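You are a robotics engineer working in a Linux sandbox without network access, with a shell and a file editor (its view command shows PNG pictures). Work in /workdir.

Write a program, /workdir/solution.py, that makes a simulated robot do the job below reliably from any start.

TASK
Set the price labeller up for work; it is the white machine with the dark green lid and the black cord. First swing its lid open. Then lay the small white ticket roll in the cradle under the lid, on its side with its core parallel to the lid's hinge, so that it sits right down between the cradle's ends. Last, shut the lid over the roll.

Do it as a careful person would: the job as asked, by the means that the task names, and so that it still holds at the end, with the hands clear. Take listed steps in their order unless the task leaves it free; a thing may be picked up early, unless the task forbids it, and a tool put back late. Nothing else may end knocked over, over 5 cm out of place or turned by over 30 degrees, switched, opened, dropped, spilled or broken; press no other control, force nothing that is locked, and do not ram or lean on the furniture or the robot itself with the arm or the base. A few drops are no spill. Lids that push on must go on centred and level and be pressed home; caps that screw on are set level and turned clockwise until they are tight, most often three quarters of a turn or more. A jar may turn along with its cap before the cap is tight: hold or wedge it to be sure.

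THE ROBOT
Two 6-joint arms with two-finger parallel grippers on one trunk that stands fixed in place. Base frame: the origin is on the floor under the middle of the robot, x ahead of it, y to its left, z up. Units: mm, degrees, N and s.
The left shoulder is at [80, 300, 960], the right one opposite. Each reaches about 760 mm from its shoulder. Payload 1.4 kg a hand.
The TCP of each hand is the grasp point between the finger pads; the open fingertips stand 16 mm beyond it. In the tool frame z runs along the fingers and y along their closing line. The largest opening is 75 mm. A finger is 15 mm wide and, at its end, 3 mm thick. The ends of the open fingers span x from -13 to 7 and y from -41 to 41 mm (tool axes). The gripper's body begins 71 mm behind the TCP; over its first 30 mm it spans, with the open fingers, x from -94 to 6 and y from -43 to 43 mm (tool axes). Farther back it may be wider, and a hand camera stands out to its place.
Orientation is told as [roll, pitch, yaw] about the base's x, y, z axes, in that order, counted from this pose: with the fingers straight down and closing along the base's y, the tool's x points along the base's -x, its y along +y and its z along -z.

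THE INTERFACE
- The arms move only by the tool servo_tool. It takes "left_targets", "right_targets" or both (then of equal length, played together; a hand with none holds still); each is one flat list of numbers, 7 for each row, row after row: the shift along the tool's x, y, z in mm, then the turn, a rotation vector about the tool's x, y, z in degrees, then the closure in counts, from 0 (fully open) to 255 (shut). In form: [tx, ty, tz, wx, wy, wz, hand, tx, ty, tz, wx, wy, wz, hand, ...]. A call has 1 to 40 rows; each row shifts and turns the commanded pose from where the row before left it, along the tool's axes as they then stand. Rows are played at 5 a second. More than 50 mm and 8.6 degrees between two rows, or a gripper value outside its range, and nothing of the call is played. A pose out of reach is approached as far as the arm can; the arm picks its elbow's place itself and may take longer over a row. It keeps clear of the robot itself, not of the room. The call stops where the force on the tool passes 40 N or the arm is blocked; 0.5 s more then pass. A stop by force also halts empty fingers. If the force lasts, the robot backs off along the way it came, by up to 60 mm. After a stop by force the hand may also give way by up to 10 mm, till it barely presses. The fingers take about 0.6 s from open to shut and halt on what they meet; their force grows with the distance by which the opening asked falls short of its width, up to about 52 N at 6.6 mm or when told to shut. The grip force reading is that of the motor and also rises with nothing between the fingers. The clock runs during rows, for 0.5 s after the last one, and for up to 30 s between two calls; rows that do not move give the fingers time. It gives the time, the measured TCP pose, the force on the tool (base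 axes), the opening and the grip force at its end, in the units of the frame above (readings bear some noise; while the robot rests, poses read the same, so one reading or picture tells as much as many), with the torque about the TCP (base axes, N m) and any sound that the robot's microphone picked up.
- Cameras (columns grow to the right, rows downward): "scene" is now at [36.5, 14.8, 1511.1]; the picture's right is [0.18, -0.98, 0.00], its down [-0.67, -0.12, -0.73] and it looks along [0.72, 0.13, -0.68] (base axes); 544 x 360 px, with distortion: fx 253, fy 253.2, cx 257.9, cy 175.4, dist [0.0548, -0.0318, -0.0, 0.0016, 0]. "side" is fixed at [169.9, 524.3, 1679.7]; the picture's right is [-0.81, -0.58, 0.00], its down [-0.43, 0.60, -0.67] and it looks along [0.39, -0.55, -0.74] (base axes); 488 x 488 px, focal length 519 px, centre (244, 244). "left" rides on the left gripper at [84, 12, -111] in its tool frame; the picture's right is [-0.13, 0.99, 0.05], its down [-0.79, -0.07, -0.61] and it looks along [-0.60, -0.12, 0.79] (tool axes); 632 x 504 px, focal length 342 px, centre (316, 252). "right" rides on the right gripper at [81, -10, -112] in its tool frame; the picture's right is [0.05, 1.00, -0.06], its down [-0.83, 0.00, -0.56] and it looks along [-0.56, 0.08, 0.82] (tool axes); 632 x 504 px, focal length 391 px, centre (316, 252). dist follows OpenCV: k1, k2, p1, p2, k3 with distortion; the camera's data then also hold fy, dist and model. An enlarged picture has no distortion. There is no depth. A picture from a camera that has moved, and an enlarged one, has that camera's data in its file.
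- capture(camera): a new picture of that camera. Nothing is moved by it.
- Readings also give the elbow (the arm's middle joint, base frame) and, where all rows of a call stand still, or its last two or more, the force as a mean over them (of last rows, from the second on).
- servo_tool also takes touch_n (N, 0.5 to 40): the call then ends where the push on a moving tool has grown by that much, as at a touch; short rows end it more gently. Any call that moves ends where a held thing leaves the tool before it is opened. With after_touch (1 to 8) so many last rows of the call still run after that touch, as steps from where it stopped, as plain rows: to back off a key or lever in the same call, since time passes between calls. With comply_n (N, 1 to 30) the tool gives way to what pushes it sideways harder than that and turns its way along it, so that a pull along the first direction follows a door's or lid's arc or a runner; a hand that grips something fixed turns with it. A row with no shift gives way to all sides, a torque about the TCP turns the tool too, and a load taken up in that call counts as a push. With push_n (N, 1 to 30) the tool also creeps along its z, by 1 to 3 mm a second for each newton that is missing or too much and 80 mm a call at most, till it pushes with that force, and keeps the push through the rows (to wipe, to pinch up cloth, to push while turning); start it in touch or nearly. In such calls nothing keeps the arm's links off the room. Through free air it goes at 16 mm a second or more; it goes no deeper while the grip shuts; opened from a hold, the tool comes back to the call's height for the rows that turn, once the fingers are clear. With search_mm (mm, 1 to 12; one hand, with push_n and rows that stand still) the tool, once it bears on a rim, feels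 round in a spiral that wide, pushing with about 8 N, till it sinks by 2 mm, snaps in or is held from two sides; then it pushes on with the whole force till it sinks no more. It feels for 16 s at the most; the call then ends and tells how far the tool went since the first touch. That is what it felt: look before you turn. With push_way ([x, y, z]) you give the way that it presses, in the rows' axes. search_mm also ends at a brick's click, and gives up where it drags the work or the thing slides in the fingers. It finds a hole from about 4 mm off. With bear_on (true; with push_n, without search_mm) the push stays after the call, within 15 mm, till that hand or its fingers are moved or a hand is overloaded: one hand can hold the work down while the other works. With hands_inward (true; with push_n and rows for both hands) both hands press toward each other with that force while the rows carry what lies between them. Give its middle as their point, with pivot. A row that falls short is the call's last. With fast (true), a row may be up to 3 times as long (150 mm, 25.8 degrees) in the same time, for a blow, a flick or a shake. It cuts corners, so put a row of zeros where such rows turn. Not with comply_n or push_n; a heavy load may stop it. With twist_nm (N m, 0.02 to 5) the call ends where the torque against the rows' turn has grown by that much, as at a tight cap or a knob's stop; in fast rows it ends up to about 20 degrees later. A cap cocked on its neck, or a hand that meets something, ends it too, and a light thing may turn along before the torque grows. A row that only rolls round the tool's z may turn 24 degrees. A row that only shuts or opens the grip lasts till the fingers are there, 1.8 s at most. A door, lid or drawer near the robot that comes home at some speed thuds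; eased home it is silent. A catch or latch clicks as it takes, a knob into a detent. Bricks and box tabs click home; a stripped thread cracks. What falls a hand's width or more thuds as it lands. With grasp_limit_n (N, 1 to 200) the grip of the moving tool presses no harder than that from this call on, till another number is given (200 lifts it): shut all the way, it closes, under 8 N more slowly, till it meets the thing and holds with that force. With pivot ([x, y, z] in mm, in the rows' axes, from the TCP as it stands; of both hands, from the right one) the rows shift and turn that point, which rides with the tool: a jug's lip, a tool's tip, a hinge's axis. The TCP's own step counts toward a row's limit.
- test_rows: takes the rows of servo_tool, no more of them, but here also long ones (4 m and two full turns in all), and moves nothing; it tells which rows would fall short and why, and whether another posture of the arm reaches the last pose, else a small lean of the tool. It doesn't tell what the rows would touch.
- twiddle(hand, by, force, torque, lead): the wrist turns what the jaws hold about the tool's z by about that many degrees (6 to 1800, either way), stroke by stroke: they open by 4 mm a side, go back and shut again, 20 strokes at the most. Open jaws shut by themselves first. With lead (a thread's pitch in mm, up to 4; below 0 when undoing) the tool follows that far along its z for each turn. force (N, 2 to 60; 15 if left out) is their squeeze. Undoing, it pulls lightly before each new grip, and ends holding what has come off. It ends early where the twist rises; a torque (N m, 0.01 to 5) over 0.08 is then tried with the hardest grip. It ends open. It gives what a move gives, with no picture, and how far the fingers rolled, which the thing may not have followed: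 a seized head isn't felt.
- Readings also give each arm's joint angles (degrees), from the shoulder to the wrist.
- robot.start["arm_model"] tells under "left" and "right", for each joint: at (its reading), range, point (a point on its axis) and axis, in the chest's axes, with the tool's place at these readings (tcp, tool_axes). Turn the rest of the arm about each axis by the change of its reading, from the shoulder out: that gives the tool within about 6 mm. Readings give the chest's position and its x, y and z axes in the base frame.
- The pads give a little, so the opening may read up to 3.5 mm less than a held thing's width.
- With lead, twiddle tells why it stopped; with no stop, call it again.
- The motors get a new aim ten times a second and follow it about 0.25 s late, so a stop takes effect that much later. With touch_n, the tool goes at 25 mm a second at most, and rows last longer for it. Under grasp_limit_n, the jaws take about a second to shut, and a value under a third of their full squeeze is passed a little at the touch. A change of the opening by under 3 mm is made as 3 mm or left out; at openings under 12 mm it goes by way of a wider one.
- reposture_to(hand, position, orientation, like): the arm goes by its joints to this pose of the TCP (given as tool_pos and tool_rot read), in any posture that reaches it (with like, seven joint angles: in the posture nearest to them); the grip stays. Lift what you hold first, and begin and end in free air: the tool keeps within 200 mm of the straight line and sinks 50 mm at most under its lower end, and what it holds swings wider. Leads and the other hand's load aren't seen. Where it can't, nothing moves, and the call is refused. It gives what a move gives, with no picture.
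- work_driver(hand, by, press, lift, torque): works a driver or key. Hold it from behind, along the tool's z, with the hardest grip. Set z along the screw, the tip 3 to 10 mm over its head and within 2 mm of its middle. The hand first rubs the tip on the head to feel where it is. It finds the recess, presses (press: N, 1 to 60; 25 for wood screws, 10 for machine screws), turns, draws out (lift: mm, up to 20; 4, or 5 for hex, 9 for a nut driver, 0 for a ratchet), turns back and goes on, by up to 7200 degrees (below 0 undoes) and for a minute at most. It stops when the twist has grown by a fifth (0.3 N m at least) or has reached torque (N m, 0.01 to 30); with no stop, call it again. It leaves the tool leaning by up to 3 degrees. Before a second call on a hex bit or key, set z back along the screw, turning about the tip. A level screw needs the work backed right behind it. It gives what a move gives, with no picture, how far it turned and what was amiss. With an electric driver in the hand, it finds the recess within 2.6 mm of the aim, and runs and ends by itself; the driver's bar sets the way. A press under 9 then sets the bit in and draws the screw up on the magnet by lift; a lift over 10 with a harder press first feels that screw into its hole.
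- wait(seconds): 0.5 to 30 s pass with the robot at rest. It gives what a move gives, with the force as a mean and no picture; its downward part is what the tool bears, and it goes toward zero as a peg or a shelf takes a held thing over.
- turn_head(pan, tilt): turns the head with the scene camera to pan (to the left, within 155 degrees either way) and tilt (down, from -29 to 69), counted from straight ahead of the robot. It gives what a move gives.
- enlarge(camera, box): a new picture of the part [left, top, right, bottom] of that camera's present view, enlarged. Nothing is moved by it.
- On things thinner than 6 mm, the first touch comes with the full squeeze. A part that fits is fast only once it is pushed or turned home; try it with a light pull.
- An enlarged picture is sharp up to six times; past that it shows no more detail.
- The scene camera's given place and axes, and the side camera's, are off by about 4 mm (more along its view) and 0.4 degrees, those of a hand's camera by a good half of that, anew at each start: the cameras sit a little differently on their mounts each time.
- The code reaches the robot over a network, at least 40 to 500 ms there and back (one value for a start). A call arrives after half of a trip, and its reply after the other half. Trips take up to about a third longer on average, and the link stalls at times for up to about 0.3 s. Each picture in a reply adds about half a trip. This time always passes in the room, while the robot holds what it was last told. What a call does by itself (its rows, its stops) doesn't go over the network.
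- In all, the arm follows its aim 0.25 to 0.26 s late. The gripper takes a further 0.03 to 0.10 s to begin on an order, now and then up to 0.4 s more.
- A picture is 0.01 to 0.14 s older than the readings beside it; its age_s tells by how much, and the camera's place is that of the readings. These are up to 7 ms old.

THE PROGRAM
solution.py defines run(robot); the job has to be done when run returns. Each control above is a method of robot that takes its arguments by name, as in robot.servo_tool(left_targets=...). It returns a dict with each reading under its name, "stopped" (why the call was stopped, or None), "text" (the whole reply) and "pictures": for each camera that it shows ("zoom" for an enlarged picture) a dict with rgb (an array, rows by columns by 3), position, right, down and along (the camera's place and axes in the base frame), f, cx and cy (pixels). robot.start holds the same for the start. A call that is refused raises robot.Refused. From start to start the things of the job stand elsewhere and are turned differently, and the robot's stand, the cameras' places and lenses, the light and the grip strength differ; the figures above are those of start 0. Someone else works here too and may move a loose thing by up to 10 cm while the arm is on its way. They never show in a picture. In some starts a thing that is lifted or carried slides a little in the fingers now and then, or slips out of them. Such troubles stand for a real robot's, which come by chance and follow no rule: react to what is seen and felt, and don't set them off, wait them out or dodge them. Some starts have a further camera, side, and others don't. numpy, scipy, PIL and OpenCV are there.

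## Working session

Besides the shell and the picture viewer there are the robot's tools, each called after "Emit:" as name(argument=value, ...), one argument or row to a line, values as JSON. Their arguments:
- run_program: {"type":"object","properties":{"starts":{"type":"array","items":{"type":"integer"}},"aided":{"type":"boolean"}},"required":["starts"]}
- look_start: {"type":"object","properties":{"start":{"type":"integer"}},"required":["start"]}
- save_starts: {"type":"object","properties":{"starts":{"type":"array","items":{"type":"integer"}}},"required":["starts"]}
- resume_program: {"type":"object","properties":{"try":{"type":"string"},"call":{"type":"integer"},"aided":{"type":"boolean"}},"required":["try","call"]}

Start 0 reads:
clock: 0.0
left_tool_pos: [397.2, 302.4, 886.0]
left_tool_rot: [0.2, -0.2, 0.0]
left_contact_force: [0.4, 0.0, 0.4]
left_ft_torque: [-0.04, 0.0, -0.05]
left_gripper_width: 75.1
left_gripper_force: 0.1
left_joint angles: [-0.3, 26.6, 0.0, 93.2, 60.0, 90.2, -0.3]
left_elbow: [198.1, 300.9, 1196.0]
right_tool_pos: [397.2, -297.7, 884.7]
right_tool_rot: [0.1, -0.1, 0.7]
right_contact_force: [-0.3, 0.6, 0.7]
right_ft_torque: [0.01, 0.01, -0.01]
right_gripper_width: 75.1
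right_gripper_force: 0.0
right_joint angles: [0.3, 26.7, 0.0, 93.3, 59.9, 89.9, -0.3]
right_elbow: [198.8, -299.0, 1195.9]
chest position: [0.1, -0.0, 959.9]
chest axes: [[1.0, 0.0, 0.0], [0.0, 1.0, 0.0], [0.0, 0.0, 1.0]]
head pan, tilt: [10.2, 43.0]
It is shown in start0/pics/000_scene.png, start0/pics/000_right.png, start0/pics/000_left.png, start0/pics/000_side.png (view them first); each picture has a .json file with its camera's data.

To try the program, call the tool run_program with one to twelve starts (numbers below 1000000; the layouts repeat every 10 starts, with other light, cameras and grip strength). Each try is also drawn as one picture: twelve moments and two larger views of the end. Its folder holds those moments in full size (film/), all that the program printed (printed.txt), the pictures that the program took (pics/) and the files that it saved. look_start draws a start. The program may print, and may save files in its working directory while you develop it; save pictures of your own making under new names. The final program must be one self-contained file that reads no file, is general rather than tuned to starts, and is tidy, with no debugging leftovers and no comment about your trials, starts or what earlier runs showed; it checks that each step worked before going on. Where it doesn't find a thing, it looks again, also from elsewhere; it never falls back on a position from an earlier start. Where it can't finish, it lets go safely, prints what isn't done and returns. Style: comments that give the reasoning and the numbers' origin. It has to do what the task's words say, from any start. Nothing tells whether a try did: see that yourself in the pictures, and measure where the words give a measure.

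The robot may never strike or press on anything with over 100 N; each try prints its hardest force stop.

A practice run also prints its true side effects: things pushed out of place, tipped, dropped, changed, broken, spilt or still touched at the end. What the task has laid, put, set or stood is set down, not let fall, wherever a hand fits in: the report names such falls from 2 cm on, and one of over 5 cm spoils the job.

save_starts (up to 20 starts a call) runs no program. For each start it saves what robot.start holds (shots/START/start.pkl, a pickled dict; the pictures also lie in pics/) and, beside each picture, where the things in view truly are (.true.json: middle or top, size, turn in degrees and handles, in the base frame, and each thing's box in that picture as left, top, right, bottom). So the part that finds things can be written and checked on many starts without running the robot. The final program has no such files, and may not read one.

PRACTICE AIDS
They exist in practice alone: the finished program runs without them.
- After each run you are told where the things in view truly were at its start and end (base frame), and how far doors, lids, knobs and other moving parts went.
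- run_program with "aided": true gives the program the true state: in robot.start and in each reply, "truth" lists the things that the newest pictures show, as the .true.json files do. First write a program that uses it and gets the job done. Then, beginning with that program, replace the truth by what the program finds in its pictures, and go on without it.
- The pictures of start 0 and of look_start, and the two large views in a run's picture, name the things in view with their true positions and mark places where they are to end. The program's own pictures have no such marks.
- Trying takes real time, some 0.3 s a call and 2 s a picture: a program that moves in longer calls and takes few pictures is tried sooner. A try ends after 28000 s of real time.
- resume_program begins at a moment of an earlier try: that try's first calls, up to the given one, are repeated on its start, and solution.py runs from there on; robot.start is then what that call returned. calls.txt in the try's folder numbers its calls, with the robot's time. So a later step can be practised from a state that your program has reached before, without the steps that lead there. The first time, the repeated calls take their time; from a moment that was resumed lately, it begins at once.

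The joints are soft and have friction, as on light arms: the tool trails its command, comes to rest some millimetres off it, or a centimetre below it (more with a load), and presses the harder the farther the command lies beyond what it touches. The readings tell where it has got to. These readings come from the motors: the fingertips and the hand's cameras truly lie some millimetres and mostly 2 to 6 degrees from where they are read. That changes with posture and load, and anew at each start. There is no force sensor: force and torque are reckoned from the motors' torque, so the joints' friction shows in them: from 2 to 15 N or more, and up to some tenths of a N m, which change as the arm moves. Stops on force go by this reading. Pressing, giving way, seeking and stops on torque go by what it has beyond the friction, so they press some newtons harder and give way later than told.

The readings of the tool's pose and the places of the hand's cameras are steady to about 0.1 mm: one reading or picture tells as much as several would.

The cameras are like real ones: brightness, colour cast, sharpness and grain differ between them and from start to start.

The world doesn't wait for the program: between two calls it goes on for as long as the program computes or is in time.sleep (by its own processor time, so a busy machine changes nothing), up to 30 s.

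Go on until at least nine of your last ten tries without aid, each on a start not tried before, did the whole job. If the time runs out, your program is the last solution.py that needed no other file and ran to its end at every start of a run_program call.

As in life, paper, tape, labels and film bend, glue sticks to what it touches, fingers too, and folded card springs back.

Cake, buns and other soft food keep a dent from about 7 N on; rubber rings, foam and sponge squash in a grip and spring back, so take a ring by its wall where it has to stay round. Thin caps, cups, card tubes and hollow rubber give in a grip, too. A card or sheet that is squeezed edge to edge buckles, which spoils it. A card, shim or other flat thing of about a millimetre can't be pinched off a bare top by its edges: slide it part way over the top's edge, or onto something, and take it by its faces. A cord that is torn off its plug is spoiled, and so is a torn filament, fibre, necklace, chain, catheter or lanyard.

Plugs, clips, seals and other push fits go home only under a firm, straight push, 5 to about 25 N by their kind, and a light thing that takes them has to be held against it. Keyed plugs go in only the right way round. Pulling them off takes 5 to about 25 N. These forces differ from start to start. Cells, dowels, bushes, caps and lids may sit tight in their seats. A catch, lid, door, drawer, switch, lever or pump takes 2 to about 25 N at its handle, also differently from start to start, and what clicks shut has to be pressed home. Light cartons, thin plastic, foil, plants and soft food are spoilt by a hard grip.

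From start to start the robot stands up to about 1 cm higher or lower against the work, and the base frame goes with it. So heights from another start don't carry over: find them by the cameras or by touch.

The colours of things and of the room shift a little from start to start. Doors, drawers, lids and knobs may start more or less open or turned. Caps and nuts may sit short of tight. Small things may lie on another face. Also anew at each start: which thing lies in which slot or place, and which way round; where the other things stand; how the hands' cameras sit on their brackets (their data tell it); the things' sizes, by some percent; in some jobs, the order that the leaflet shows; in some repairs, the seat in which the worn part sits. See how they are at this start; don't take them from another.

```bash
cd /workdir; ls -laR . | head -60; for f in start0/pics/*.json; do echo $f; cat $f; echo; done; nproc; python3 -c "import cv2, numpy, scipy, sys; print(cv2.__version__, numpy.__version__, scipy.__version__, sys.version)"; pip list 2>/dev/null
```

```text
.:
total 16
drwxr-xr-x  4 agent agent 4096 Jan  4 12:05 .
drwxr-xr-x 22 root  root  4096 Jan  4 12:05 ..
drwxr-xr-x  2 agent agent 4096 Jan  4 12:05 pics
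drwxr-xr-x  3 agent agent 4096 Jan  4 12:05 start0

./pics:
total 8
drwxr-xr-x 2 agent agent 4096 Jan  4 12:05 .
drwxr-xr-x 4 agent agent 4096 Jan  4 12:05 ..

./start0:
total 12
drwxr-xr-x 3 agent agent 4096 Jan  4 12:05 .
drwxr-xr-x 4 agent agent 4096 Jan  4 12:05 ..
drwxr-xr-x 2 agent agent 4096 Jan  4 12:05 pics

./start0/pics:
total 1240
drwxr-xr-x 2 agent agent   4096 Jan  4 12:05 .
drwxr-xr-x 3 agent agent   4096 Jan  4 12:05 ..
-rw-r--r-- 1 agent agent    197 Jan  1  1970 000_left.json
-rw-r--r-- 1 agent agent 320587 Jan  1  1970 000_left.png
-rw-r--r-- 1 agent agent    194 Jan  1  1970 000_right.json
-rw-r--r-- 1 agent agent 355428 Jan  1  1970 000_right.png
-rw-r--r-- 1 agent agent    270 Jan  1  1970 000_scene.json
-rw-r--r-- 1 agent agent 236530 Jan  1  1970 000_scene.png
-rw-r--r-- 1 agent agent    195 Jan  1  1970 000_side.json
-rw-r--r-- 1 agent agent 324692 Jan  1  1970 000_side.png
start0/pics/000_left.json
{"position": [311.7, 314.7, 997.5], "right": [0.1285, 0.9906, -0.0448], "down": [0.7872, -0.0745, 0.6122], "along": [0.6033, -0.1139, -0.7894], "f": 341.5, "cx": 316.0, "cy": 252.0, "age_s": 0.032}
start0/pics/000_right.json
{"position": [316.4, -309.6, 996.6], "right": [-0.0614, 0.996, 0.065], "down": [0.8247, 0.0139, 0.5654], "along": [0.5622, 0.0883, -0.8222], "f": 391.4, "cx": 316.0, "cy": 252.0, "age_s": 0.026}
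start0/pics/000_scene.json
{"position": [36.5, 14.8, 1511.1], "right": [0.1768, -0.9843, 0.0], "down": [-0.6709, -0.1205, -0.7317], "along": [0.7202, 0.1293, -0.6816], "f": 253.0, "cx": 257.9, "cy": 175.4, "fy": 253.2, "dist": [0.0548, -0.0318, -0.0, 0.0016, 0], "model": "radial", "age_s": 0.025}
start0/pics/000_side.json
{"position": [169.9, 524.3, 1679.7], "right": [-0.8137, -0.5813, 0.0], "down": [-0.4311, 0.6034, -0.6709], "along": [0.39, -0.5459, -0.7415], "f": 518.8, "cx": 244.0, "cy": 244.0, "age_s": 0.045}
2
4.12.0 2.3.5 1.16.1 3.13.15 (main, Aug  5 2026, 12:25:43) [GCC 15.3.0]
```

View /workdir/start0/pics/000_scene.png

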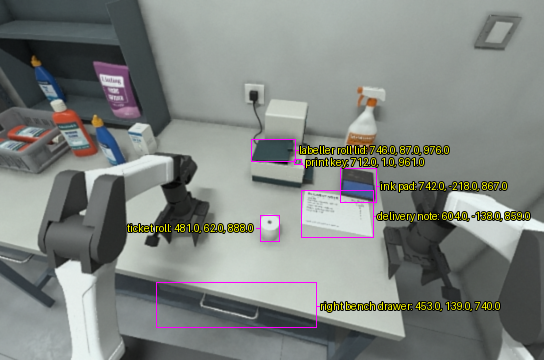

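View /workdir/start0/pics/000_right.png

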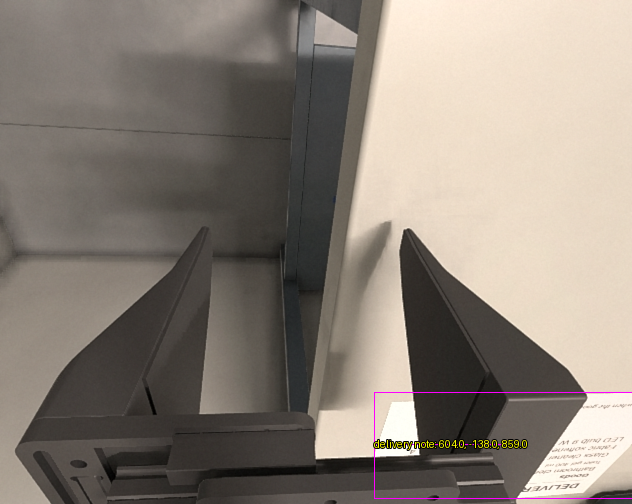

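View /workdir/start0/pics/000_left.png

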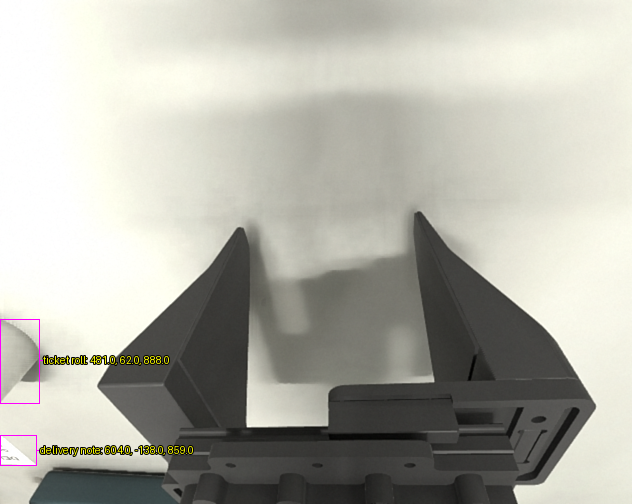

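View /workdir/start0/pics/000_side.png

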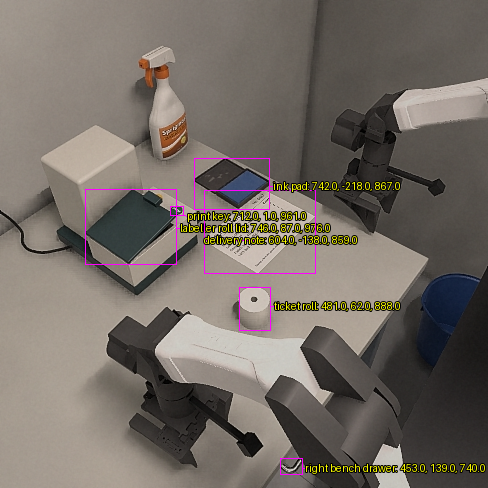

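Emit:
save_starts(
  starts=[0,1,2,3,4,5,6,7,8,9,10,11,12,13,14,15,16,17,18,19],
)

```text
shots/0: start.pkl, pics/000_scene.true.json, pics/000_right.true.json, pics/000_left.true.json, pics/000_side.true.json
shots/1: start.pkl, pics/000_scene.true.json, pics/000_right.true.json, pics/000_left.true.json, pics/000_side.true.json
shots/2: start.pkl, pics/000_scene.true.json, pics/000_right.true.json, pics/000_left.true.json, pics/000_side.true.json
shots/3: start.pkl, pics/000_scene.true.json, pics/000_right.true.json, pics/000_left.true.json, pics/000_side.true.json
shots/4: start.pkl, pics/000_scene.true.json, pics/000_right.true.json, pics/000_left.true.json, pics/000_side.true.json
shots/5: start.pkl, pics/000_scene.true.json, pics/000_right.true.json, pics/000_left.true.json, pics/000_side.true.json
shots/6: start.pkl, pics/000_scene.true.json, pics/000_right.true.json, pics/000_left.true.json, pics/000_side.true.json
shots/7: start.pkl, pics/000_scene.true.json, pics/000_right.true.json, pics/000_left.true.json, pics/000_side.true.json
shots/8: start.pkl, pics/000_scene.true.json, pics/000_right.true.json, pics/000_left.true.json, pics/000_side.true.json
shots/9: start.pkl, pics/000_scene.true.json, pics/000_right.true.json, pics/000_left.true.json, pics/000_side.true.json
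shots/10: start.pkl, pics/000_scene.true.json, pics/000_right.true.json, pics/000_left.true.json, pics/000_side.true.json
shots/11: start.pkl, pics/000_scene.true.json, pics/000_right.true.json, pics/000_left.true.json, pics/000_side.true.json
shots/12: start.pkl, pics/000_scene.true.json, pics/000_right.true.json, pics/000_left.true.json, pics/000_side.true.json
shots/13: start.pkl, pics/000_scene.true.json, pics/000_right.true.json, pics/000_left.true.json, pics/000_side.true.json
shots/14: start.pkl, pics/000_scene.true.json, pics/000_right.true.json, pics/000_left.true.json, pics/000_side.true.json
shots/15: start.pkl, pics/000_scene.true.json, pics/000_right.true.json, pics/000_left.true.json, pics/000_side.true.json
shots/16: start.pkl, pics/000_scene.true.json, pics/000_right.true.json, pics/000_left.true.json, pics/000_side.true.json
shots/17: start.pkl, pics/000_scene.true.json, pics/000_right.true.json, pics/000_left.true.json, pics/000_side.true.json
shots/18: start.pkl, pics/000_scene.true.json, pics/000_right.true.json, pics/000_left.true.json, pics/000_side.true.json
shots/19: start.pkl, pics/000_scene.true.json, pics/000_right.true.json, pics/000_left.true.json, pics/000_side.true.json
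```

Emit:
look_start(
  start=1,
)

```text
clock: 0.0
left_tool_pos: [292.8, 377.0, 884.6]
left_tool_rot: [0.4, -0.2, 0.3]
left_contact_force: [0.7, 0.4, 0.1]
left_ft_torque: [0.0, 0.0, -0.01]
left_gripper_width: 75.2
left_gripper_force: 0.0
left_joint angles: [-15.4, 7.3, 0.0, 119.1, 53.3, 90.3, -15.1]
left_elbow: [111.0, 313.9, 1222.0]
right_tool_pos: [377.2, -409.3, 874.7]
right_tool_rot: [-0.4, 0.1, 0.4]
right_contact_force: [-0.3, 0.6, 0.0]
right_ft_torque: [-0.01, 0.01, 0.0]
right_gripper_width: 75.2
right_gripper_force: 0.0
right_joint angles: [-16.6, 26.7, 0.0, 95.8, 57.6, 90.4, -17.0]
right_elbow: [193.1, -339.9, 1196.1]
chest position: [-0.1, 0.1, 960.1]
chest axes: [[1.0, 0.0, 0.0], [0.0, 1.0, 0.0], [0.0, 0.0, 1.0]]
head pan, tilt: [-14.3, 40.4]
pictures: runs/002_start1/pics/000_scene.png, runs/002_start1/pics/000_right.png, runs/002_start1/pics/000_left.png, runs/002_start1/pics/000_side.png
```

```bash
cd /workdir; cat shots/0/pics/000_scene.true.json; echo; python3 -c "
import pickle, pprint
d=pickle.load(open('shots/0/start.pkl','rb'))
for k,v in d.items():
    if k=='pictures':
        for c,p in v.items(): print(c,{a:(b if a!='rgb' else b.shape) for a,b in p.items()})
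    else: print(k); pprint.pprint(v,width=160)
"; ls shots/0/pics
```

```text
{"time_s": 0.0, "things": [{"name": "labeller roll lid", "centre": [746.0, 87.0, 976.0], "handles": [[744.0, 29.0, 997.0]], "moves": "turns", "axis": [-1.0, 0.05, 0.0], "pivot": [749.0, 154.0, 964.0], "now": 9.6, "shut_open": [0.0, 105.0], "box": [251, 139, 295, 161]}, {"name": "ticket roll", "centre": [481.0, 62.0, 888.0], "size": [56.0, 56.0, 57.0], "yaw": -97.0, "tilt": 0, "foot_top_z": [859.0, 916.0], "box": [260, 215, 279, 241]}, {"name": "right bench drawer", "centre": [453.0, 139.0, 740.0], "handles": [[280.0, 148.0, 754.0]], "moves": "slides", "axis": [-1.0, 0.05, 0.0], "now": 0.0, "shut_open": [0.0, 330.0], "box": [156, 282, 316, 327]}, {"name": "delivery note", "centre": [604.0, -138.0, 859.0], "size": [210.0, 148.0, 0.0], "yaw": -93.0, "tilt": 0, "foot_top_z": [859.0, 859.0], "box": [301, 190, 373, 237]}, {"name": "ink pad", "centre": [742.0, -218.0, 867.0], "size": [110.0, 144.0, 16.0], "yaw": -96.0, "tilt": 0, "foot_top_z": [859.0, 875.0], "box": [340, 168, 376, 202]}, {"name": "print key", "centre": [712.0, 1.0, 961.0], "handles": [[712.0, 1.0, 963.0]], "moves": "slides", "axis": [0.0, 0.0, -1.0], "now": -0.0, "shut_open": [0.0, 2.0], "box": [294, 159, 301, 164]}]}
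stopped
None
text
('clock: 0.0\n'
 'left_tool_pos: [397.2, 302.4, 886.0]\n'
 'left_tool_rot: [0.2, -0.2, 0.0]\n'
 'left_contact_force: [0.4, 0.0, 0.4]\n'
 'left_ft_torque: [-0.04, 0.0, -0.05]\n'
 'left_gripper_width: 75.1\n'
 'left_gripper_force: 0.1\n'
 'left_joint angles: [-0.3, 26.6, 0.0, 93.2, 60.0, 90.2, -0.3]\n'
 'left_elbow: [198.1, 300.9, 1196.0]\n'
 'right_tool_pos: [397.2, -297.7, 884.7]\n'
 'right_tool_rot: [0.1, -0.1, 0.7]\n'
 'right_contact_force: [-0.3, 0.6, 0.7]\n'
 'right_ft_torque: [0.01, 0.01, -0.01]\n'
 'right_gripper_width: 75.1\n'
 'right_gripper_force: 0.0\n'
 'right_joint angles: [0.3, 26.7, 0.0, 93.3, 59.9, 89.9, -0.3]\n'
 'right_elbow: [198.8, -299.0, 1195.9]\n'
 'chest position: [0.1, -0.0, 959.9]\n'
 'chest axes: [[1.0, 0.0, 0.0], [0.0, 1.0, 0.0], [0.0, 0.0, 1.0]]\n'
 'head pan, tilt: [10.2, 43.0]')
clock
0.0
left_tool_pos
[397.2, 302.4, 886.0]
left_tool_rot
[0.2, -0.2, 0.0]
left_contact_force
[0.4, 0.0, 0.4]
left_ft_torque
[-0.04, 0.0, -0.05]
left_gripper_width
75.1
left_gripper_force
0.1
left_joint angles
[-0.3, 26.6, 0.0, 93.2, 60.0, 90.2, -0.3]
left_elbow
[198.1, 300.9, 1196.0]
right_tool_pos
[397.2, -297.7, 884.7]
right_tool_rot
[0.1, -0.1, 0.7]
right_contact_force
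[-0.3, 0.6, 0.7]
right_ft_torque
[0.01, 0.01, -0.01]
right_gripper_width
75.1
right_gripper_force
0.0
right_joint angles
[0.3, 26.7, 0.0, 93.3, 59.9, 89.9, -0.3]
right_elbow
[198.8, -299.0, 1195.9]
chest position
[0.1, -0.0, 959.9]
chest axes
[[1.0, 0.0, 0.0], [0.0, 1.0, 0.0], [0.0, 0.0, 1.0]]
head pan, tilt
[10.2, 43.0]
scene {'position': array([  36.5,   14.8, 1511.1]), 'right': array([ 0.1768, -0.9843,  0.    ]), 'down': array([-0.6709, -0.1205, -0.7317]), 'along': array([ 0.7202,  0.1293, -0.6816]), 'f': 253.0, 'cx': 257.9, 'cy': 175.4, 'fy': 253.2, 'dist': array([ 0.0548, -0.0318, -0.    ,  0.0016,  0.    ]), 'model': 'radial', 'age_s': 0.025, 'rgb': (360, 544, 3)}
right {'position': array([ 316.4, -309.6,  996.6]), 'right': array([-0.0614,  0.996 ,  0.065 ]), 'down': array([0.8247, 0.0139, 0.5654]), 'along': array([ 0.5622,  0.0883, -0.8222]), 'f': 391.4, 'cx': 316.0, 'cy': 252.0, 'age_s': 0.026, 'rgb': (504, 632, 3)}
left {'position': array([311.7, 314.7, 997.5]), 'right': array([ 0.1285,  0.9906, -0.0448]), 'down': array([ 0.7872, -0.0745,  0.6122]), 'along': array([ 0.6033, -0.1139, -0.7894]), 'f': 341.5, 'cx': 316.0, 'cy': 252.0, 'age_s': 0.032, 'rgb': (504, 632, 3)}
side {'position': array([ 169.9,  524.3, 1679.7]), 'right': array([-0.8137, -0.5813,  0.    ]), 'down': array([-0.4311,  0.6034, -0.6709]), 'along': array([ 0.39  , -0.5459, -0.7415]), 'f': 518.8, 'cx': 244.0, 'cy': 244.0, 'age_s': 0.045, 'rgb': (488, 488, 3)}
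arm_model
{'left': {'at': [-0.26, 26.56, 0.0, 93.23, 60.02, 90.22, -0.29],
          'axis': [[0.0, 0.0, -1.0],
                   [-0.0046, 1.0, 0.0],
                   [0.0, 0.0, 0.0],
                   [-0.0046, 1.0, 0.0],
                   [-0.0046, 1.0, 0.0],
                   [1.0, 0.0046, 0.0033],
                   [-0.0033, -0.0039, 1.0]],
          'point': [[60.0, 300.0, -40.9],
                    [80.0, 300.1, 0.0],
                    [80.0, 300.1, 0.0],
                    [198.0, 300.6, 236.1],
                    [440.5, 301.7, 166.5],
                    [480.2, 301.9, 92.6],
                    [440.8, 301.9, 57.2]],
          'range': [[-148.0, 173.0], [-88.0, 118.0], [0.0, 0.0], [2.0, 175.0], [-88.0, 88.0], [2.0, 178.0], [-118.0, 118.0]],
          'slides': [False, False, False, False, False, False, False],
          'tcp': [397.3, 302.4, -73.9],
          'tool_axes': [[-1.0, 0.0004, -0.0033], [0.0004, 1.0, 0.0039], [0.0033, 0.0039, -1.0]]},
 'right': {'at': [0.33, 26.71, 0.0, 93.32, 59.89, 89.86, -0.33],
           'axis': [[0.0, 0.0, 1.0],
                    [-0.0058, 1.0, 0.0],
                    [0.0, 0.0, 0.0],
                    [-0.0058, 1.0, 0.0],
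                    [-0.0058, 1.0, 0.0],
                    [-1.0, -0.0058, -0.0015],
                    [0.0014, 0.0024, -1.0]],
           'point': [[60.0, -300.0, -40.9],
                     [80.0, -299.9, 0.0],
                     [80.0, -299.9, 0.0],
                     [198.6, -299.2, 235.8],
                     [440.8, -297.8, 165.2],
                     [480.4, -297.6, 91.2],
                     [440.9, -297.7, 55.9]],
           'range': [[-148.0, 173.0], [-88.0, 118.0], [0.0, 0.0], [2.0, 175.0], [-88.0, 88.0], [2.0, 178.0], [-118.0, 118.0]],
           'slides': [False, False, False, False, False, False, False],
           'tcp': [397.1, -297.9, -75.2],
           'tool_axes': [[-0.9999, -0.0115, -0.0015], [-0.0115, 0.9999, 0.0024], [0.0014, 0.0024, -1.0]]}}
000_left.json
000_left.png
000_left.true.json
000_right.json
000_right.png
000_right.true.json
000_scene.json
000_scene.png
000_scene.true.json
000_side.json
000_side.png
000_side.true.json
```

```bash
cd /workdir; python3 -c "
import pickle, json
for i in range(20):
    d=pickle.load(open(f'shots/{i}/start.pkl','rb'))
    print(i, d['left_tool_pos'], d['right_tool_pos'], d.get('head pan, tilt'), {c:(p['rgb'].shape[:2],p['f']) for c,p in d['pictures'].items()})
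    t=json.load(open(f'shots/{i}/pics/000_scene.true.json'))
    for o in (t if isinstance(t,list) else t.get('things',t)):
        print('    ',o)
" | cut -c1-260 | head -90
```

```text
0 [397.2, 302.4, 886.0] [397.2, -297.7, 884.7] [10.2, 43.0] {'scene': ((360, 544), 253.0), 'right': ((504, 632), 391.4), 'left': ((504, 632), 341.5), 'side': ((488, 488), 518.8)}
     {'name': 'labeller roll lid', 'centre': [746.0, 87.0, 976.0], 'handles': [[744.0, 29.0, 997.0]], 'moves': 'turns', 'axis': [-1.0, 0.05, 0.0], 'pivot': [749.0, 154.0, 964.0], 'now': 9.6, 'shut_open': [0.0, 105.0], 'box': [251, 139, 295, 161]}
     {'name': 'ticket roll', 'centre': [481.0, 62.0, 888.0], 'size': [56.0, 56.0, 57.0], 'yaw': -97.0, 'tilt': 0, 'foot_top_z': [859.0, 916.0], 'box': [260, 215, 279, 241]}
     {'name': 'right bench drawer', 'centre': [453.0, 139.0, 740.0], 'handles': [[280.0, 148.0, 754.0]], 'moves': 'slides', 'axis': [-1.0, 0.05, 0.0], 'now': 0.0, 'shut_open': [0.0, 330.0], 'box': [156, 282, 316, 327]}
     {'name': 'delivery note', 'centre': [604.0, -138.0, 859.0], 'size': [210.0, 148.0, 0.0], 'yaw': -93.0, 'tilt': 0, 'foot_top_z': [859.0, 859.0], 'box': [301, 190, 373, 237]}
     {'name': 'ink pad', 'centre': [742.0, -218.0, 867.0], 'size': [110.0, 144.0, 16.0], 'yaw': -96.0, 'tilt': 0, 'foot_top_z': [859.0, 875.0], 'box': [340, 168, 376, 202]}
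     {'name': 'print key', 'centre': [712.0, 1.0, 961.0], 'handles': [[712.0, 1.0, 963.0]], 'moves': 'slides', 'axis': [0.0, 0.0, -1.0], 'now': -0.0, 'shut_open': [0.0, 2.0], 'box': [294, 159, 301, 164]}
1 [292.8, 377.0, 884.6] [377.2, -409.3, 874.7] [-14.3, 40.4] {'scene': ((360, 544), 218.6), 'right': ((504, 632), 366.5), 'left': ((504, 632), 335.5), 'side': ((488, 488), 670.4)}
     {'name': 'labeller roll lid', 'centre': [753.0, 69.0, 975.0], 'handles': [[746.0, 9.0, 986.0]], 'moves': 'turns', 'axis': [-0.99, 0.12, 0.0], 'pivot': [761.0, 136.0, 974.0], 'now': -0.0, 'shut_open': [0.0, 105.0], 'box': [181, 166, 221, 189]}
     {'name': 'ticket roll', 'centre': [481.0, 13.0, 898.0], 'size': [56.0, 56.0, 57.0], 'yaw': -97.0, 'tilt': 0, 'foot_top_z': [869.0, 926.0], 'box': [216, 231, 236, 256]}
     {'name': 'right bench drawer', 'centre': [464.0, 143.0, 750.0], 'handles': [[292.0, 163.0, 764.0]], 'moves': 'slides', 'axis': [-0.99, 0.12, 0.0], 'now': 0.0, 'shut_open': [0.0, 330.0], 'box': [94, 313, 268, 353]}
     {'name': 'delivery note', 'centre': [595.0, -144.0, 869.0], 'size': [210.0, 148.0, 0.0], 'yaw': -97.0, 'tilt': 0, 'foot_top_z': [869.0, 870.0], 'box': [238, 198, 297, 232]}
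     {'name': 'ink pad', 'centre': [766.0, -186.0, 877.0], 'size': [110.0, 144.0, 16.0], 'yaw': -88.0, 'tilt': 0, 'foot_top_z': [869.0, 885.0], 'box': [251, 171, 282, 197]}
2 [398.9, 302.5, 886.7] [379.5, -409.3, 885.7] [7.2, 49.6] {'scene': ((360, 544), 279.5), 'right': ((504, 632), 311.3), 'left': ((504, 632), 344.5), 'side': ((488, 488), 625.3)}
     {'name': 'labeller roll lid', 'centre': [757.0, 22.0, 992.0], 'handles': [[756.0, -32.0, 1020.0]], 'moves': 'turns', 'axis': [-1.0, 0.02, 0.0], 'pivot': [758.0, 87.0, 972.0], 'now': 16.8, 'shut_open': [0.0, 105.0], 'box': [279, 82, 326, 114]}
     {'name': 'ticket roll', 'centre': [490.0, -1.0, 895.0], 'size': [56.0, 56.0, 57.0], 'yaw': 79.0, 'tilt': 0, 'foot_top_z': [867.0, 924.0], 'box': [292, 172, 314, 201]}
     {'name': 'labeller roll bay', 'top': [757.0, 22.0, 902.0], 'size': [100.0, 60.0], 'yaw': -1.0}
     {'name': 'right bench drawer', 'centre': [462.0, 64.0, 748.0], 'handles': [[289.0, 67.0, 762.0]], 'moves': 'slides', 'axis': [-1.0, 0.02, 0.0], 'now': 0.0, 'shut_open': [0.0, 330.0], 'box': [184, 250, 361, 285]}
     {'name': 'delivery note', 'centre': [621.0, -209.0, 867.0], 'size': [210.0, 148.0, 0.0], 'yaw': -91.0, 'tilt': 0, 'foot_top_z': [867.0, 867.0], 'box': [338, 145, 416, 189]}
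     {'name': 'ink pad', 'centre': [785.0, -258.0, 875.0], 'size': [110.0, 144.0, 16.0], 'yaw': -79.0, 'tilt': 0, 'foot_top_z': [867.0, 883.0], 'box': [363, 114, 411, 146]}
3 [395.2, 300.0, 888.5] [395.9, -299.6, 884.1] [20.8, 37.3] {'scene': ((360, 544), 267.1), 'right': ((504, 632), 318.7), 'left': ((504, 632), 353.0), 'side': ((488, 488), 585.8)}
     {'name': 'labeller roll lid', 'centre': [772.0, 138.0, 973.0], 'handles': [[765.0, 78.0, 984.0]], 'moves': 'turns', 'axis': [-0.99, 0.11, 0.0], 'pivot': [779.0, 205.0, 972.0], 'now': -0.0, 'shut_open': [0.0, 105.0], 'box': [295, 168, 343, 199]}
     {'name': 'ticket roll', 'centre': [480.0, 130.0, 895.0], 'size': [56.0, 56.0, 57.0], 'yaw': -54.0, 'tilt': 0, 'foot_top_z': [867.0, 924.0], 'box': [286, 251, 308, 282]}
     {'name': 'right bench drawer', 'centre': [482.0, 210.0, 748.0], 'handles': [[310.0, 230.0, 762.0]], 'moves': 'slides', 'axis': [-0.99, 0.11, 0.0], 'now': 0.0, 'shut_open': [0.0, 330.0], 'box': [177, 288, 325, 372]}
     {'name': 'delivery note', 'centre': [614.0, -76.0, 867.0], 'size': [210.0, 148.0, 0.0], 'yaw': -96.0, 'tilt': 0, 'foot_top_z': [867.0, 867.0], 'box': [334, 229, 420, 295]}
     {'name': 'print key', 'centre': [732.0, 55.0, 969.0], 'handles': [[732.0, 55.0, 970.0]], 'moves': 'slides', 'axis': [0.0, 0.0, -1.0], 'now': -0.0, 'shut_open': [0.0, 2.0], 'box': [339, 194, 347, 199]}
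     {'name': 'ink pad', 'centre': [822.0, -117.0, 875.0], 'size': [110.0, 144.0, 16.0], 'yaw': -91.0, 'tilt': 0, 'foot_top_z': [867.0, 883.0], 'box': [375, 198, 413, 234]}
4 [298.0, 244.6, 884.5] [397.0, -301.0, 884.2] [21.2, 35.0] {'scene': ((360, 544), 224.4), 'right': ((504, 632), 325.4), 'left': ((504, 632), 338.0), 'side': ((488, 488), 476.9)}
     {'name': 'labeller roll lid', 'centre': [784.0, 176.0, 975.0], 'handles': [[787.0, 116.0, 986.0]], 'moves': 'turns', 'axis': [-1.0, -0.05, 0.0], 'pivot': [781.0, 244.0, 974.0], 'now': -0.0, 'shut_open': [0.0, 105.0], 'box': [287, 170, 326, 192]}
     {'name': 'ticket roll', 'centre': [494.0, 93.0, 897.0], 'size': [56.0, 56.0, 57.0], 'yaw': 117.0, 'tilt': 0, 'foot_top_z': [869.0, 926.0], 'box': [300, 242, 319, 269]}
     {'name': 'right bench drawer', 'centre': [487.0, 202.0, 750.0], 'handles': [[314.0, 193.0, 764.0]], 'moves': 'slides', 'axis': [-1.0, -0.05, 0.0], 'now': 0.0, 'shut_open': [0.0, 330.0], 'box': [195, 286, 343, 349]}
     {'name': 'delivery note', 'centre': [663.0, -60.0, 869.0], 'size': [210.0, 148.0, 0.0], 'yaw': -87.0, 'tilt': 0, 'foot_top_z': [869.0, 869.0], 'box': [329, 215, 396, 261]}
5 [396.2, 300.6, 885.7] [394.0, -303.2, 885.5] [4.4, 38.1] {'scene': ((360, 544), 277.6), 'right': ((504, 632), 327.6), 'left': ((504, 632), 356.4), 'side': ((488, 488), 455.5)}
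     {'name': 'labeller roll lid', 'centre': [768.0, 42.0, 980.0], 'handles': [[770.0, -15.0, 1002.0]], 'moves': 'turns', 'axis': [-1.0, -0.04, 0.0], 'pivot': [765.0, 108.0, 968.0], 'now': 10.1, 'shut_open': [0.0, 105.0], 'box': [253, 161, 297, 189]}
     {'name': 'ticket roll', 'centre': [504.0, -40.0, 891.0], 'size': [56.0, 56.0, 57.0], 'yaw': 85.0, 'tilt': 0, 'foot_top_z': [863.0, 920.0], 'box': [288, 246, 311, 277]}
     {'name': 'labeller roll bay', 'top': [767.0, 43.0, 898.0], 'size': [100.0, 60.0], 'yaw': 3.0}
     {'name': 'delivery note', 'centre': [646.0, -195.0, 863.0], 'size': [210.0, 148.0, 0.0], 'yaw': -87.0, 'tilt': 0, 'foot_top_z': [863.0, 863.0], 'box': [313, 214, 392, 253]}
     {'name': 'right bench drawer', 'centre': [471.0, 67.0, 743.0], 'handles': [[297.0, 59.0, 758.0]], 'moves': 'slides', 'axis': [-1.0, -0.04, 0.0], 'now': 0.0, 'shut_open': [0.0, 330.0], 'box': [159, 348, 354, 366]}
     {'name': 'boxed bulb', 'centre': [686.0, 579.0, 920.0], 'size': [60.0, 60.0, 115.0], 'yaw': -18.0, 'tilt': 0, 'foot_top_z': [863.0, 978.0], 'box': [84, 176, 121, 205]}
     {'name': 'ink pad', 'centre': [840.0, -254.0, 871.0], 'size': [110.0, 144.0, 16.0], 'yaw': -79.0, 'tilt': 0, 'foot_top_z': [863.0, 879.0], 'box': [338, 178, 382, 207]}
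     {'name': 'print key', 'centre': [742.0, -47.0, 964.0], 'handles': [[742.0, -47.0, 966.0]], 'moves': 'slides', 'axis': [0.0, 0.0, -1.0], 'now': -0.0, 'shut_open': [0.0, 2.0], 'box': [299, 182, 307, 188]}
6 [396.8, 300.5, 885.8] [399.0, -301.0, 884.4] [2.8, 37.8] {'scene': ((360, 544), 264.7), 'right': ((504, 632), 330.3), 'left': ((504, 632), 321.0), 'side': ((488, 488), 434.8)}
     {'name': 'labeller roll lid', 'centre': [779.0, 154.0, 970.0], 'handles': [[786.0, 97.0, 992.0]], 'moves': 'turns', 'axis': [-0.99, -0.12, 0.0], 'pivot': [771.0, 220.0, 956.0], 'now': 10.9, 'shut_open': [0.0, 105.0], 'box': [210, 150, 251, 178]}
     {'name': 'ticket roll', 'centre': [487.0, 92.0, 880.0], 'size': [56.0, 56.0, 57.0], 'yaw': -35.0, 'tilt': 0, 'foot_top_z': [851.0, 908.0], 'box': [230, 236, 251, 266]}
     {'name': 'right bench drawer', 'centre': [481.0, 157.0, 732.0], 'handles': [[309.0, 137.0, 746.0]], 'moves': 'slides', 'axis': [-0.99, -0.12, 0.0], 'now': 0.0, 'shut_open': [0.0, 330.0], 'box': [121, 321, 308, 351]}
     {'name': 'delivery note', 'centre': [675.0, -92.0, 852.0], 'size': [210.0, 148.0, 0.0], 'yaw': -83.0, 'tilt': 0, 'foot_top_z': [851.0, 852.0], 'box': [269, 195, 337, 230]}
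     {'name': 'print key', 'centre': [760.0, 63.0, 953.0], 'handles': [[760.0, 63.0, 955.0]], 'moves': 'slides', 'axis': [0.0, 0.0, -1.0], 'now': -0.0, 'shut_open': [0.0, 2.0], 'box': [253, 168, 261, 173]}
7 [397.1, 299.3, 885.6] [397.4, -299.6, 884.8] [32.5, 45.4] {'scene': ((360, 544), 241.6), 'right': ((504, 632), 313.2), 'left': ((504, 632), 387.6), 'side': ((488, 488), 670.4)}
     {'name': 'labeller roll lid', 'centre': [789.0, 267.0, 967.0], 'handles': [[795.0, 207.0, 978.0]], 'moves': 'turns', 'axis': [-0.99, -0.1, 0.0], 'pivot': [782.0, 334.0, 966.0], 'now': -0.0, 'shut_open': [0.0, 105.0], 'box': [316, 120, 360, 147]}
     {'name': 'ticket roll', 'centre': [501.0, 182.0, 890.0], 'size': [56.0, 56.0, 57.0], 'yaw': -177.0, 'tilt': 0, 'foot_top_z': [861.0, 918.0], 'box': [314, 193, 334, 218]}
     {'name': 'right bench drawer', 'centre': [491.0, 276.0, 742.0], 'handles': [[319.0, 258.0, 756.0]], 'moves': 'slides', 'axis': [-0.99, -0.1, 0.0], 'now': 0.0, 'shut_open': [0.0, 330.0], 'box': [221, 223, 350, 290]}
     {'name': 'delivery note', 'centre': [682.0, 24.0, 861.0], 'size': [210.0, 148.0, 0.0], 'yaw': -84.0, 'tilt': 0, 'foot_top_z': [861.0, 861.0], 'box': [351, 173, 424, 224]}
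     {'name': 'print key', 'centre': [768.0, 178.0, 963.0], 'handles': [[768.0, 178.0, 965.0]], 'moves': 'slides', 'axis': [0.0, 0.0, -1.0], 'now': -0.0, 'shut_open': [0.0, 2.0], 'box': [356, 143, 363, 148]}
     {'name': 'clear key', 'centre': [823.0, 183.0, 963.0], 'handles': [[823.0, 183.0, 965.0]], 'moves': 'slides', 'axis': [0.0, 0.0, -1.0], 'now': -0.0, 'shut_open': [0.0, 2.0], 'box': [360, 135, 367, 139]}
8 [397.4, 299.2, 884.5] [396.5, -297.3, 884.1] [13.9, 42.4] {'scene': ((360, 544), 246.1), 'right': ((504, 632), 312.6), 'left': ((504, 632), 355.7), 'side': ((488, 488), 511.2)}
     {'name': 'labeller roll lid', 'centre': [764.0, 235.0, 960.0], 'handles': [[769.0, 175.0, 971.0]], 'moves': 'turns', 'axis': [-1.0, -0.07, 0.0], 'pivot': [759.0, 303.0, 959.0], 'now': -0.0, 'shut_open': [0.0, 105.0], 'box': [226, 141, 267, 164]}
     {'name': 'ticket roll', 'centre': [486.0, 123.0, 883.0], 'size': [56.0, 56.0, 57.0], 'yaw': 112.0, 'tilt': 0, 'foot_top_z': [854.0, 911.0], 'box': [250, 217, 268, 243]}
     {'name': 'right bench drawer', 'centre': [467.0, 253.0, 735.0], 'handles': [[294.0, 240.0, 749.0]], 'moves': 'slides', 'axis': [-1.0, -0.07, 0.0], 'now': 0.0, 'shut_open': [0.0, 330.0], 'box': [133, 275, 287, 313]}
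     {'name': 'print key', 'centre': [741.0, 147.0, 956.0], 'handles': [[741.0, 147.0, 958.0]], 'moves': 'slides', 'axis': [0.0, 0.0, -1.0], 'now': -0.0, 'shut_open': [0.0, 2.0], 'box': [266, 158, 273, 162]}
     {'name': 'delivery note', 'centre': [650.0, -4.0, 854.0], 'size': [210.0, 148.0, 0.0], 'yaw': -86.0, 'tilt': 0, 'foot_top_z': [854.0, 854.0], 'box': [273, 186, 337, 226]}
     {'name': 'clear key', 'centre': [796.0, 151.0, 956.0], 'handles': [[796.0, 151.0, 958.0]], 'moves': 'slides', 'axis': [0.0, 0.0, -1.0], 'now': -0.0, 'shut_open': [0.0, 2.0], 'box': [268, 149, 275, 153]}
9 [393.0, 299.9, 893.5] [397.6, -299.3, 885.1] [17.6, 46.4] {'scene': ((360, 544), 263.4), 'right': ((504, 632), 336.6), 'left': ((504, 632), 333.5), 'side': ((488, 488), 670.4)}
     {'name': 'labeller roll lid', 'centre': [773.0, 14.0, 967.0], 'handles': [[766.0, -47.0, 978.0]], 'moves': 'turns', 'axis': [-0.99, 0.12, 0.0], 'pivot': [781.0, 81.0, 966.0], 'now': -0.0, 'shut_open': [0.0, 105.0], 'box': [317, 123, 367, 154]}
     {'name': 'ticket roll', 'centre': [487.0, 0.0, 890.0], 'size': [56.0, 56.0, 57.0], 'yaw': 66.0, 'tilt': 0, 'foot_top_z': [861.0, 918.0], 'box': [318, 208, 342, 236]}
     {'name': 'delivery note', 'centre': [616.0, -200.0, 862.0], 'size': [210.0, 148.0, 0.0], 'yaw': -97.0, 'tilt': 0, 'foot_top_z': [861.0, 862.0], 'box': [361, 183, 443, 241]}
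     {'name': 'right bench drawer', 'centre': [484.0, 87.0, 742.0], 'handles': [[312.0, 107.0, 756.0]], 'moves': 'slides', 'axis': [-0.99, 0.12, 0.0], 'now': 0.0, 'shut_open': [0.0, 330.0], 'box': [208, 247, 365, 324]}
     {'name': 'ink pad', 'centre': [779.0, -255.0, 870.0], 'size': [110.0, 144.0, 16.0], 'yaw': -95.0, 'tilt': 0, 'foot_top_z': [861.0, 878.0], 'box': [400, 158, 441, 197]}
     {'name': 'print key', 'centre': [734.0, -69.0, 963.0], 'handles': [[734.0, -69.0, 965.0]], 'moves': 'slides', 'axis': [0.0, 0.0, -1.0], 'now': -0.0, 'shut_open': [0.0, 2.0], 'box': [364, 149, 372, 154]}
10 [397.5, 297.6, 886.3] [397.0, -303.4, 885.3] [22.9, 40.3] {'scene': ((360, 544), 276.0), 'right': ((504, 632), 332.9), 'left': ((504, 632), 380.7), 'side': ((488, 488), 670.4)}
     {'name': 'labeller roll lid', 'centre': [746.0, 87.0, 976.0], 'handles': [[744.0, 29.0, 997.0]], 'moves': 'turns', 'axis': [-1.0, 0.05, 0.0], 'pivot': [749.0, 154.0, 964.0], 'now': 9.6, 'shut_open': [0.0, 105.0], 'box': [306, 153, 359, 181]}
     {'name': 'ticket roll', 'centre': [481.0, 62.0, 888.0], 'size': [56.0, 56.0, 57.0], 'yaw': -97.0, 'tilt': 0, 'foot_top_z': [859.0, 916.0], 'box': [306, 239, 331, 270]}
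     {'name': 'right bench drawer', 'centre': [453.0, 139.0, 740.0], 'handles': [[280.0, 148.0, 754.0]], 'moves': 'slides', 'axis': [-1.0, 0.05, 0.0], 'now': 0.0, 'shut_open': [0.0, 330.0], 'box': [187, 288, 333, 362]}
     {'name': 'delivery note', 'centre': [604.0, -138.0, 859.0], 'size': [210.0, 148.0, 0.0], 'yaw': -93.0, 'tilt': 0, 'foot_top_z': [859.0, 859.0], 'box': [355, 218, 447, 290]}
     {'name': 'ink pad', 'centre': [742.0, -218.0, 867.0], 'size': [110.0, 144.0, 16.0], 'yaw': -96.0, 'tilt': 0, 'foot_top_z': [859.0, 875.0], 'box': [408, 199, 457, 247]}
     {'name': 'print key', 'centre': [712.0, 1.0, 961.0], 'handles': [[712.0, 1.0, 963.0]], 'moves': 'slides', 'axis': [0.0, 0.0, -1.0], 'now': -0.0, 'shut_open': [0.0, 2.0], 'box': [356, 181, 365, 187]}
11 [293.1, 376.4, 884.2] [377.0, -409.1, 884.2] [17.2, 50.4] {'scene': ((360, 544), 238.7), 'right': ((504, 632), 387.0), 'left': ((504, 632), 387.6), 'side': ((488, 488), 670.4)}
     {'name': 'labeller roll lid', 'centre': [753.0, 69.0, 975.0], 'handles': [[746.0, 9.0, 986.0]], 'moves': 'turns', 'axis': [-0.99, 0.12, 0.0], 'pivot': [761.0, 136.0, 974.0], 'now': -0.0, 'shut_open': [0.0, 105.0], 'box': [286, 103, 333, 133]}
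     {'name': 'ticket roll', 'centre': [481.0, 13.0, 898.0], 'size': [56.0, 56.0, 57.0], 'yaw': -97.0, 'tilt': 0, 'foot_top_z': [869.0, 926.0], 'box': [299, 180, 320, 206]}
     {'name': 'right bench drawer', 'centre': [464.0, 143.0, 750.0], 'handles': [[292.0, 163.0, 764.0]], 'moves': 'slides', 'axis': [-0.99, 0.12, 0.0], 'now': 0.0, 'shut_open': [0.0, 330.0], 'box': [188, 217, 323, 282]}
     {'name': 'delivery note', 'centre': [595.0, -144.0, 869.0], 'size': [210.0, 148.0, 0.0], 'yaw': -97.0, 'tilt': 0, 'foot_top_z': [869.0, 870.0], 'box': [324, 159, 399, 213]}
     {'name': 'ink pad', 'centre': [766.0, -186.0, 877.0], 'size': [110.0, 144.0, 16.0], 'yaw': -88.0, 'tilt': 0, 'foot_top_z': [869.0, 885.0], 'box': [360, 135, 396, 168]}
12 [398.6, 301.4, 886.5] [380.0, -407.3, 885.7] [9.7, 50.0] {'scene': ((360, 544), 239.6), 'right': ((504, 632), 327.0), 'left': ((504, 632), 373.1), 'side': ((488, 488), 438.6)}
     {'name': 'labeller roll lid', 'centre': [757.0, 22.0, 992.0], 'handles': [[756.0, -32.0, 1020.0]], 'moves': 'turns', 'axis': [-1.0, 0.02, 0.0], 'pivot': [758.0, 87.0, 972.0], 'now': 16.8, 'shut_open': [0.0, 105.0], 'box': [283, 99, 325, 125]}
     {'name': 'ticket roll', 'centre': [490.0, -1.0, 895.0], 'size': [56.0, 56.0, 57.0], 'yaw': 79.0, 'tilt': 0, 'foot_top_z': [867.0, 924.0], 'box': [292, 176, 312, 201]}
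     {'name': 'right bench drawer', 'centre': [462.0, 64.0, 748.0], 'handles': [[289.0, 67.0, 762.0]], 'moves': 'slides', 'axis': [-1.0, 0.02, 0.0], 'now': 0.0, 'shut_open': [0.0, 330.0], 'box': [199, 239, 351, 275]}
     {'name': 'delivery note', 'centre': [621.0, -209.0, 867.0], 'size': [210.0, 148.0, 0.0], 'yaw': -91.0, 'tilt': 0, 'foot_top_z': [867.0, 867.0], 'box': [333, 153, 401, 194]}
     {'name': 'ink pad', 'centre': [785.0, -258.0, 875.0], 'size': [110.0, 144.0, 16.0], 'yaw': -79.0, 'tilt': 0, 'foot_top_z': [867.0, 883.0], 'box': [356, 127, 399, 155]}
13 [395.1, 298.9, 887.4] [395.5, -299.8, 883.9] [-1.9, 38.0] {'scene': ((360, 544), 262.5), 'right': ((504, 632), 331.7), 'left': ((504, 632), 388.1), 'side': ((488, 488), 657.0)}
     {'name': 'labeller roll lid', 'centre': [772.0, 138.0, 973.0], 'handles': [[765.0, 78.0, 984.0]], 'moves': 'turns', 'axis': [-0.99, 0.11, 0.0], 'pivot': [779.0, 205.0, 972.0], 'now': -0.0, 'shut_open': [0.0, 105.0], 'box': [207, 159, 252, 183]}
     {'name': 'ticket roll', 'centre': [480.0, 130.0, 895.0], 'size': [56.0, 56.0, 57.0], 'yaw': -54.0, 'tilt': 0, 'foot_top_z': [867.0, 924.0], 'box': [214, 241, 238, 272]}Exception ignored on flushing sys.stdout:
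BrokenPipeError: [Errno 32] Broken pipe
```

```bash
cd /workdir; mkdir -p tmp; python3 -c "
import pickle, json, numpy as np
from PIL import Image
ims=[pickle.load(open(f'shots/{i}/start.pkl','rb'))['pictures']['scene']['rgb'] for i in range(12)]
m=np.vstack([np.hstack(ims[r*3:r*3+3]) for r in range(4)])
Image.fromarray(m).save('tmp/scenes.png')
ims=[pickle.load(open(f'shots/{i}/start.pkl','rb'))['pictures'].get('side',{'rgb':np.zeros((488,488,3),np.uint8)})['rgb'] for i in range(12)]
m=np.vstack([np.hstack(ims[r*4:r*4+4]) for r in range(3)])
Image.fromarray(m).save('tmp/sides.png')
for i in range(20): print(i, list(pickle.load(open(f'shots/{i}/start.pkl','rb'))['pictures']))
"
```

```text
0 ['scene', 'right', 'left', 'side']
1 ['scene', 'right', 'left', 'side']
2 ['scene', 'right', 'left', 'side']
3 ['scene', 'right', 'left', 'side']
4 ['scene', 'right', 'left', 'side']
5 ['scene', 'right', 'left', 'side']
6 ['scene', 'right', 'left', 'side']
7 ['scene', 'right', 'left', 'side']
8 ['scene', 'right', 'left', 'side']
9 ['scene', 'right', 'left', 'side']
10 ['scene', 'right', 'left', 'side']
11 ['scene', 'right', 'left', 'side']
12 ['scene', 'right', 'left', 'side']
13 ['scene', 'right', 'left', 'side']
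14 ['scene', 'right', 'left', 'side']
15 ['scene', 'right', 'left', 'side']
16 ['scene', 'right', 'left', 'side']
17 ['scene', 'right', 'left', 'side']
18 ['scene', 'right', 'left', 'side']
19 ['scene', 'right', 'left', 'side']
```

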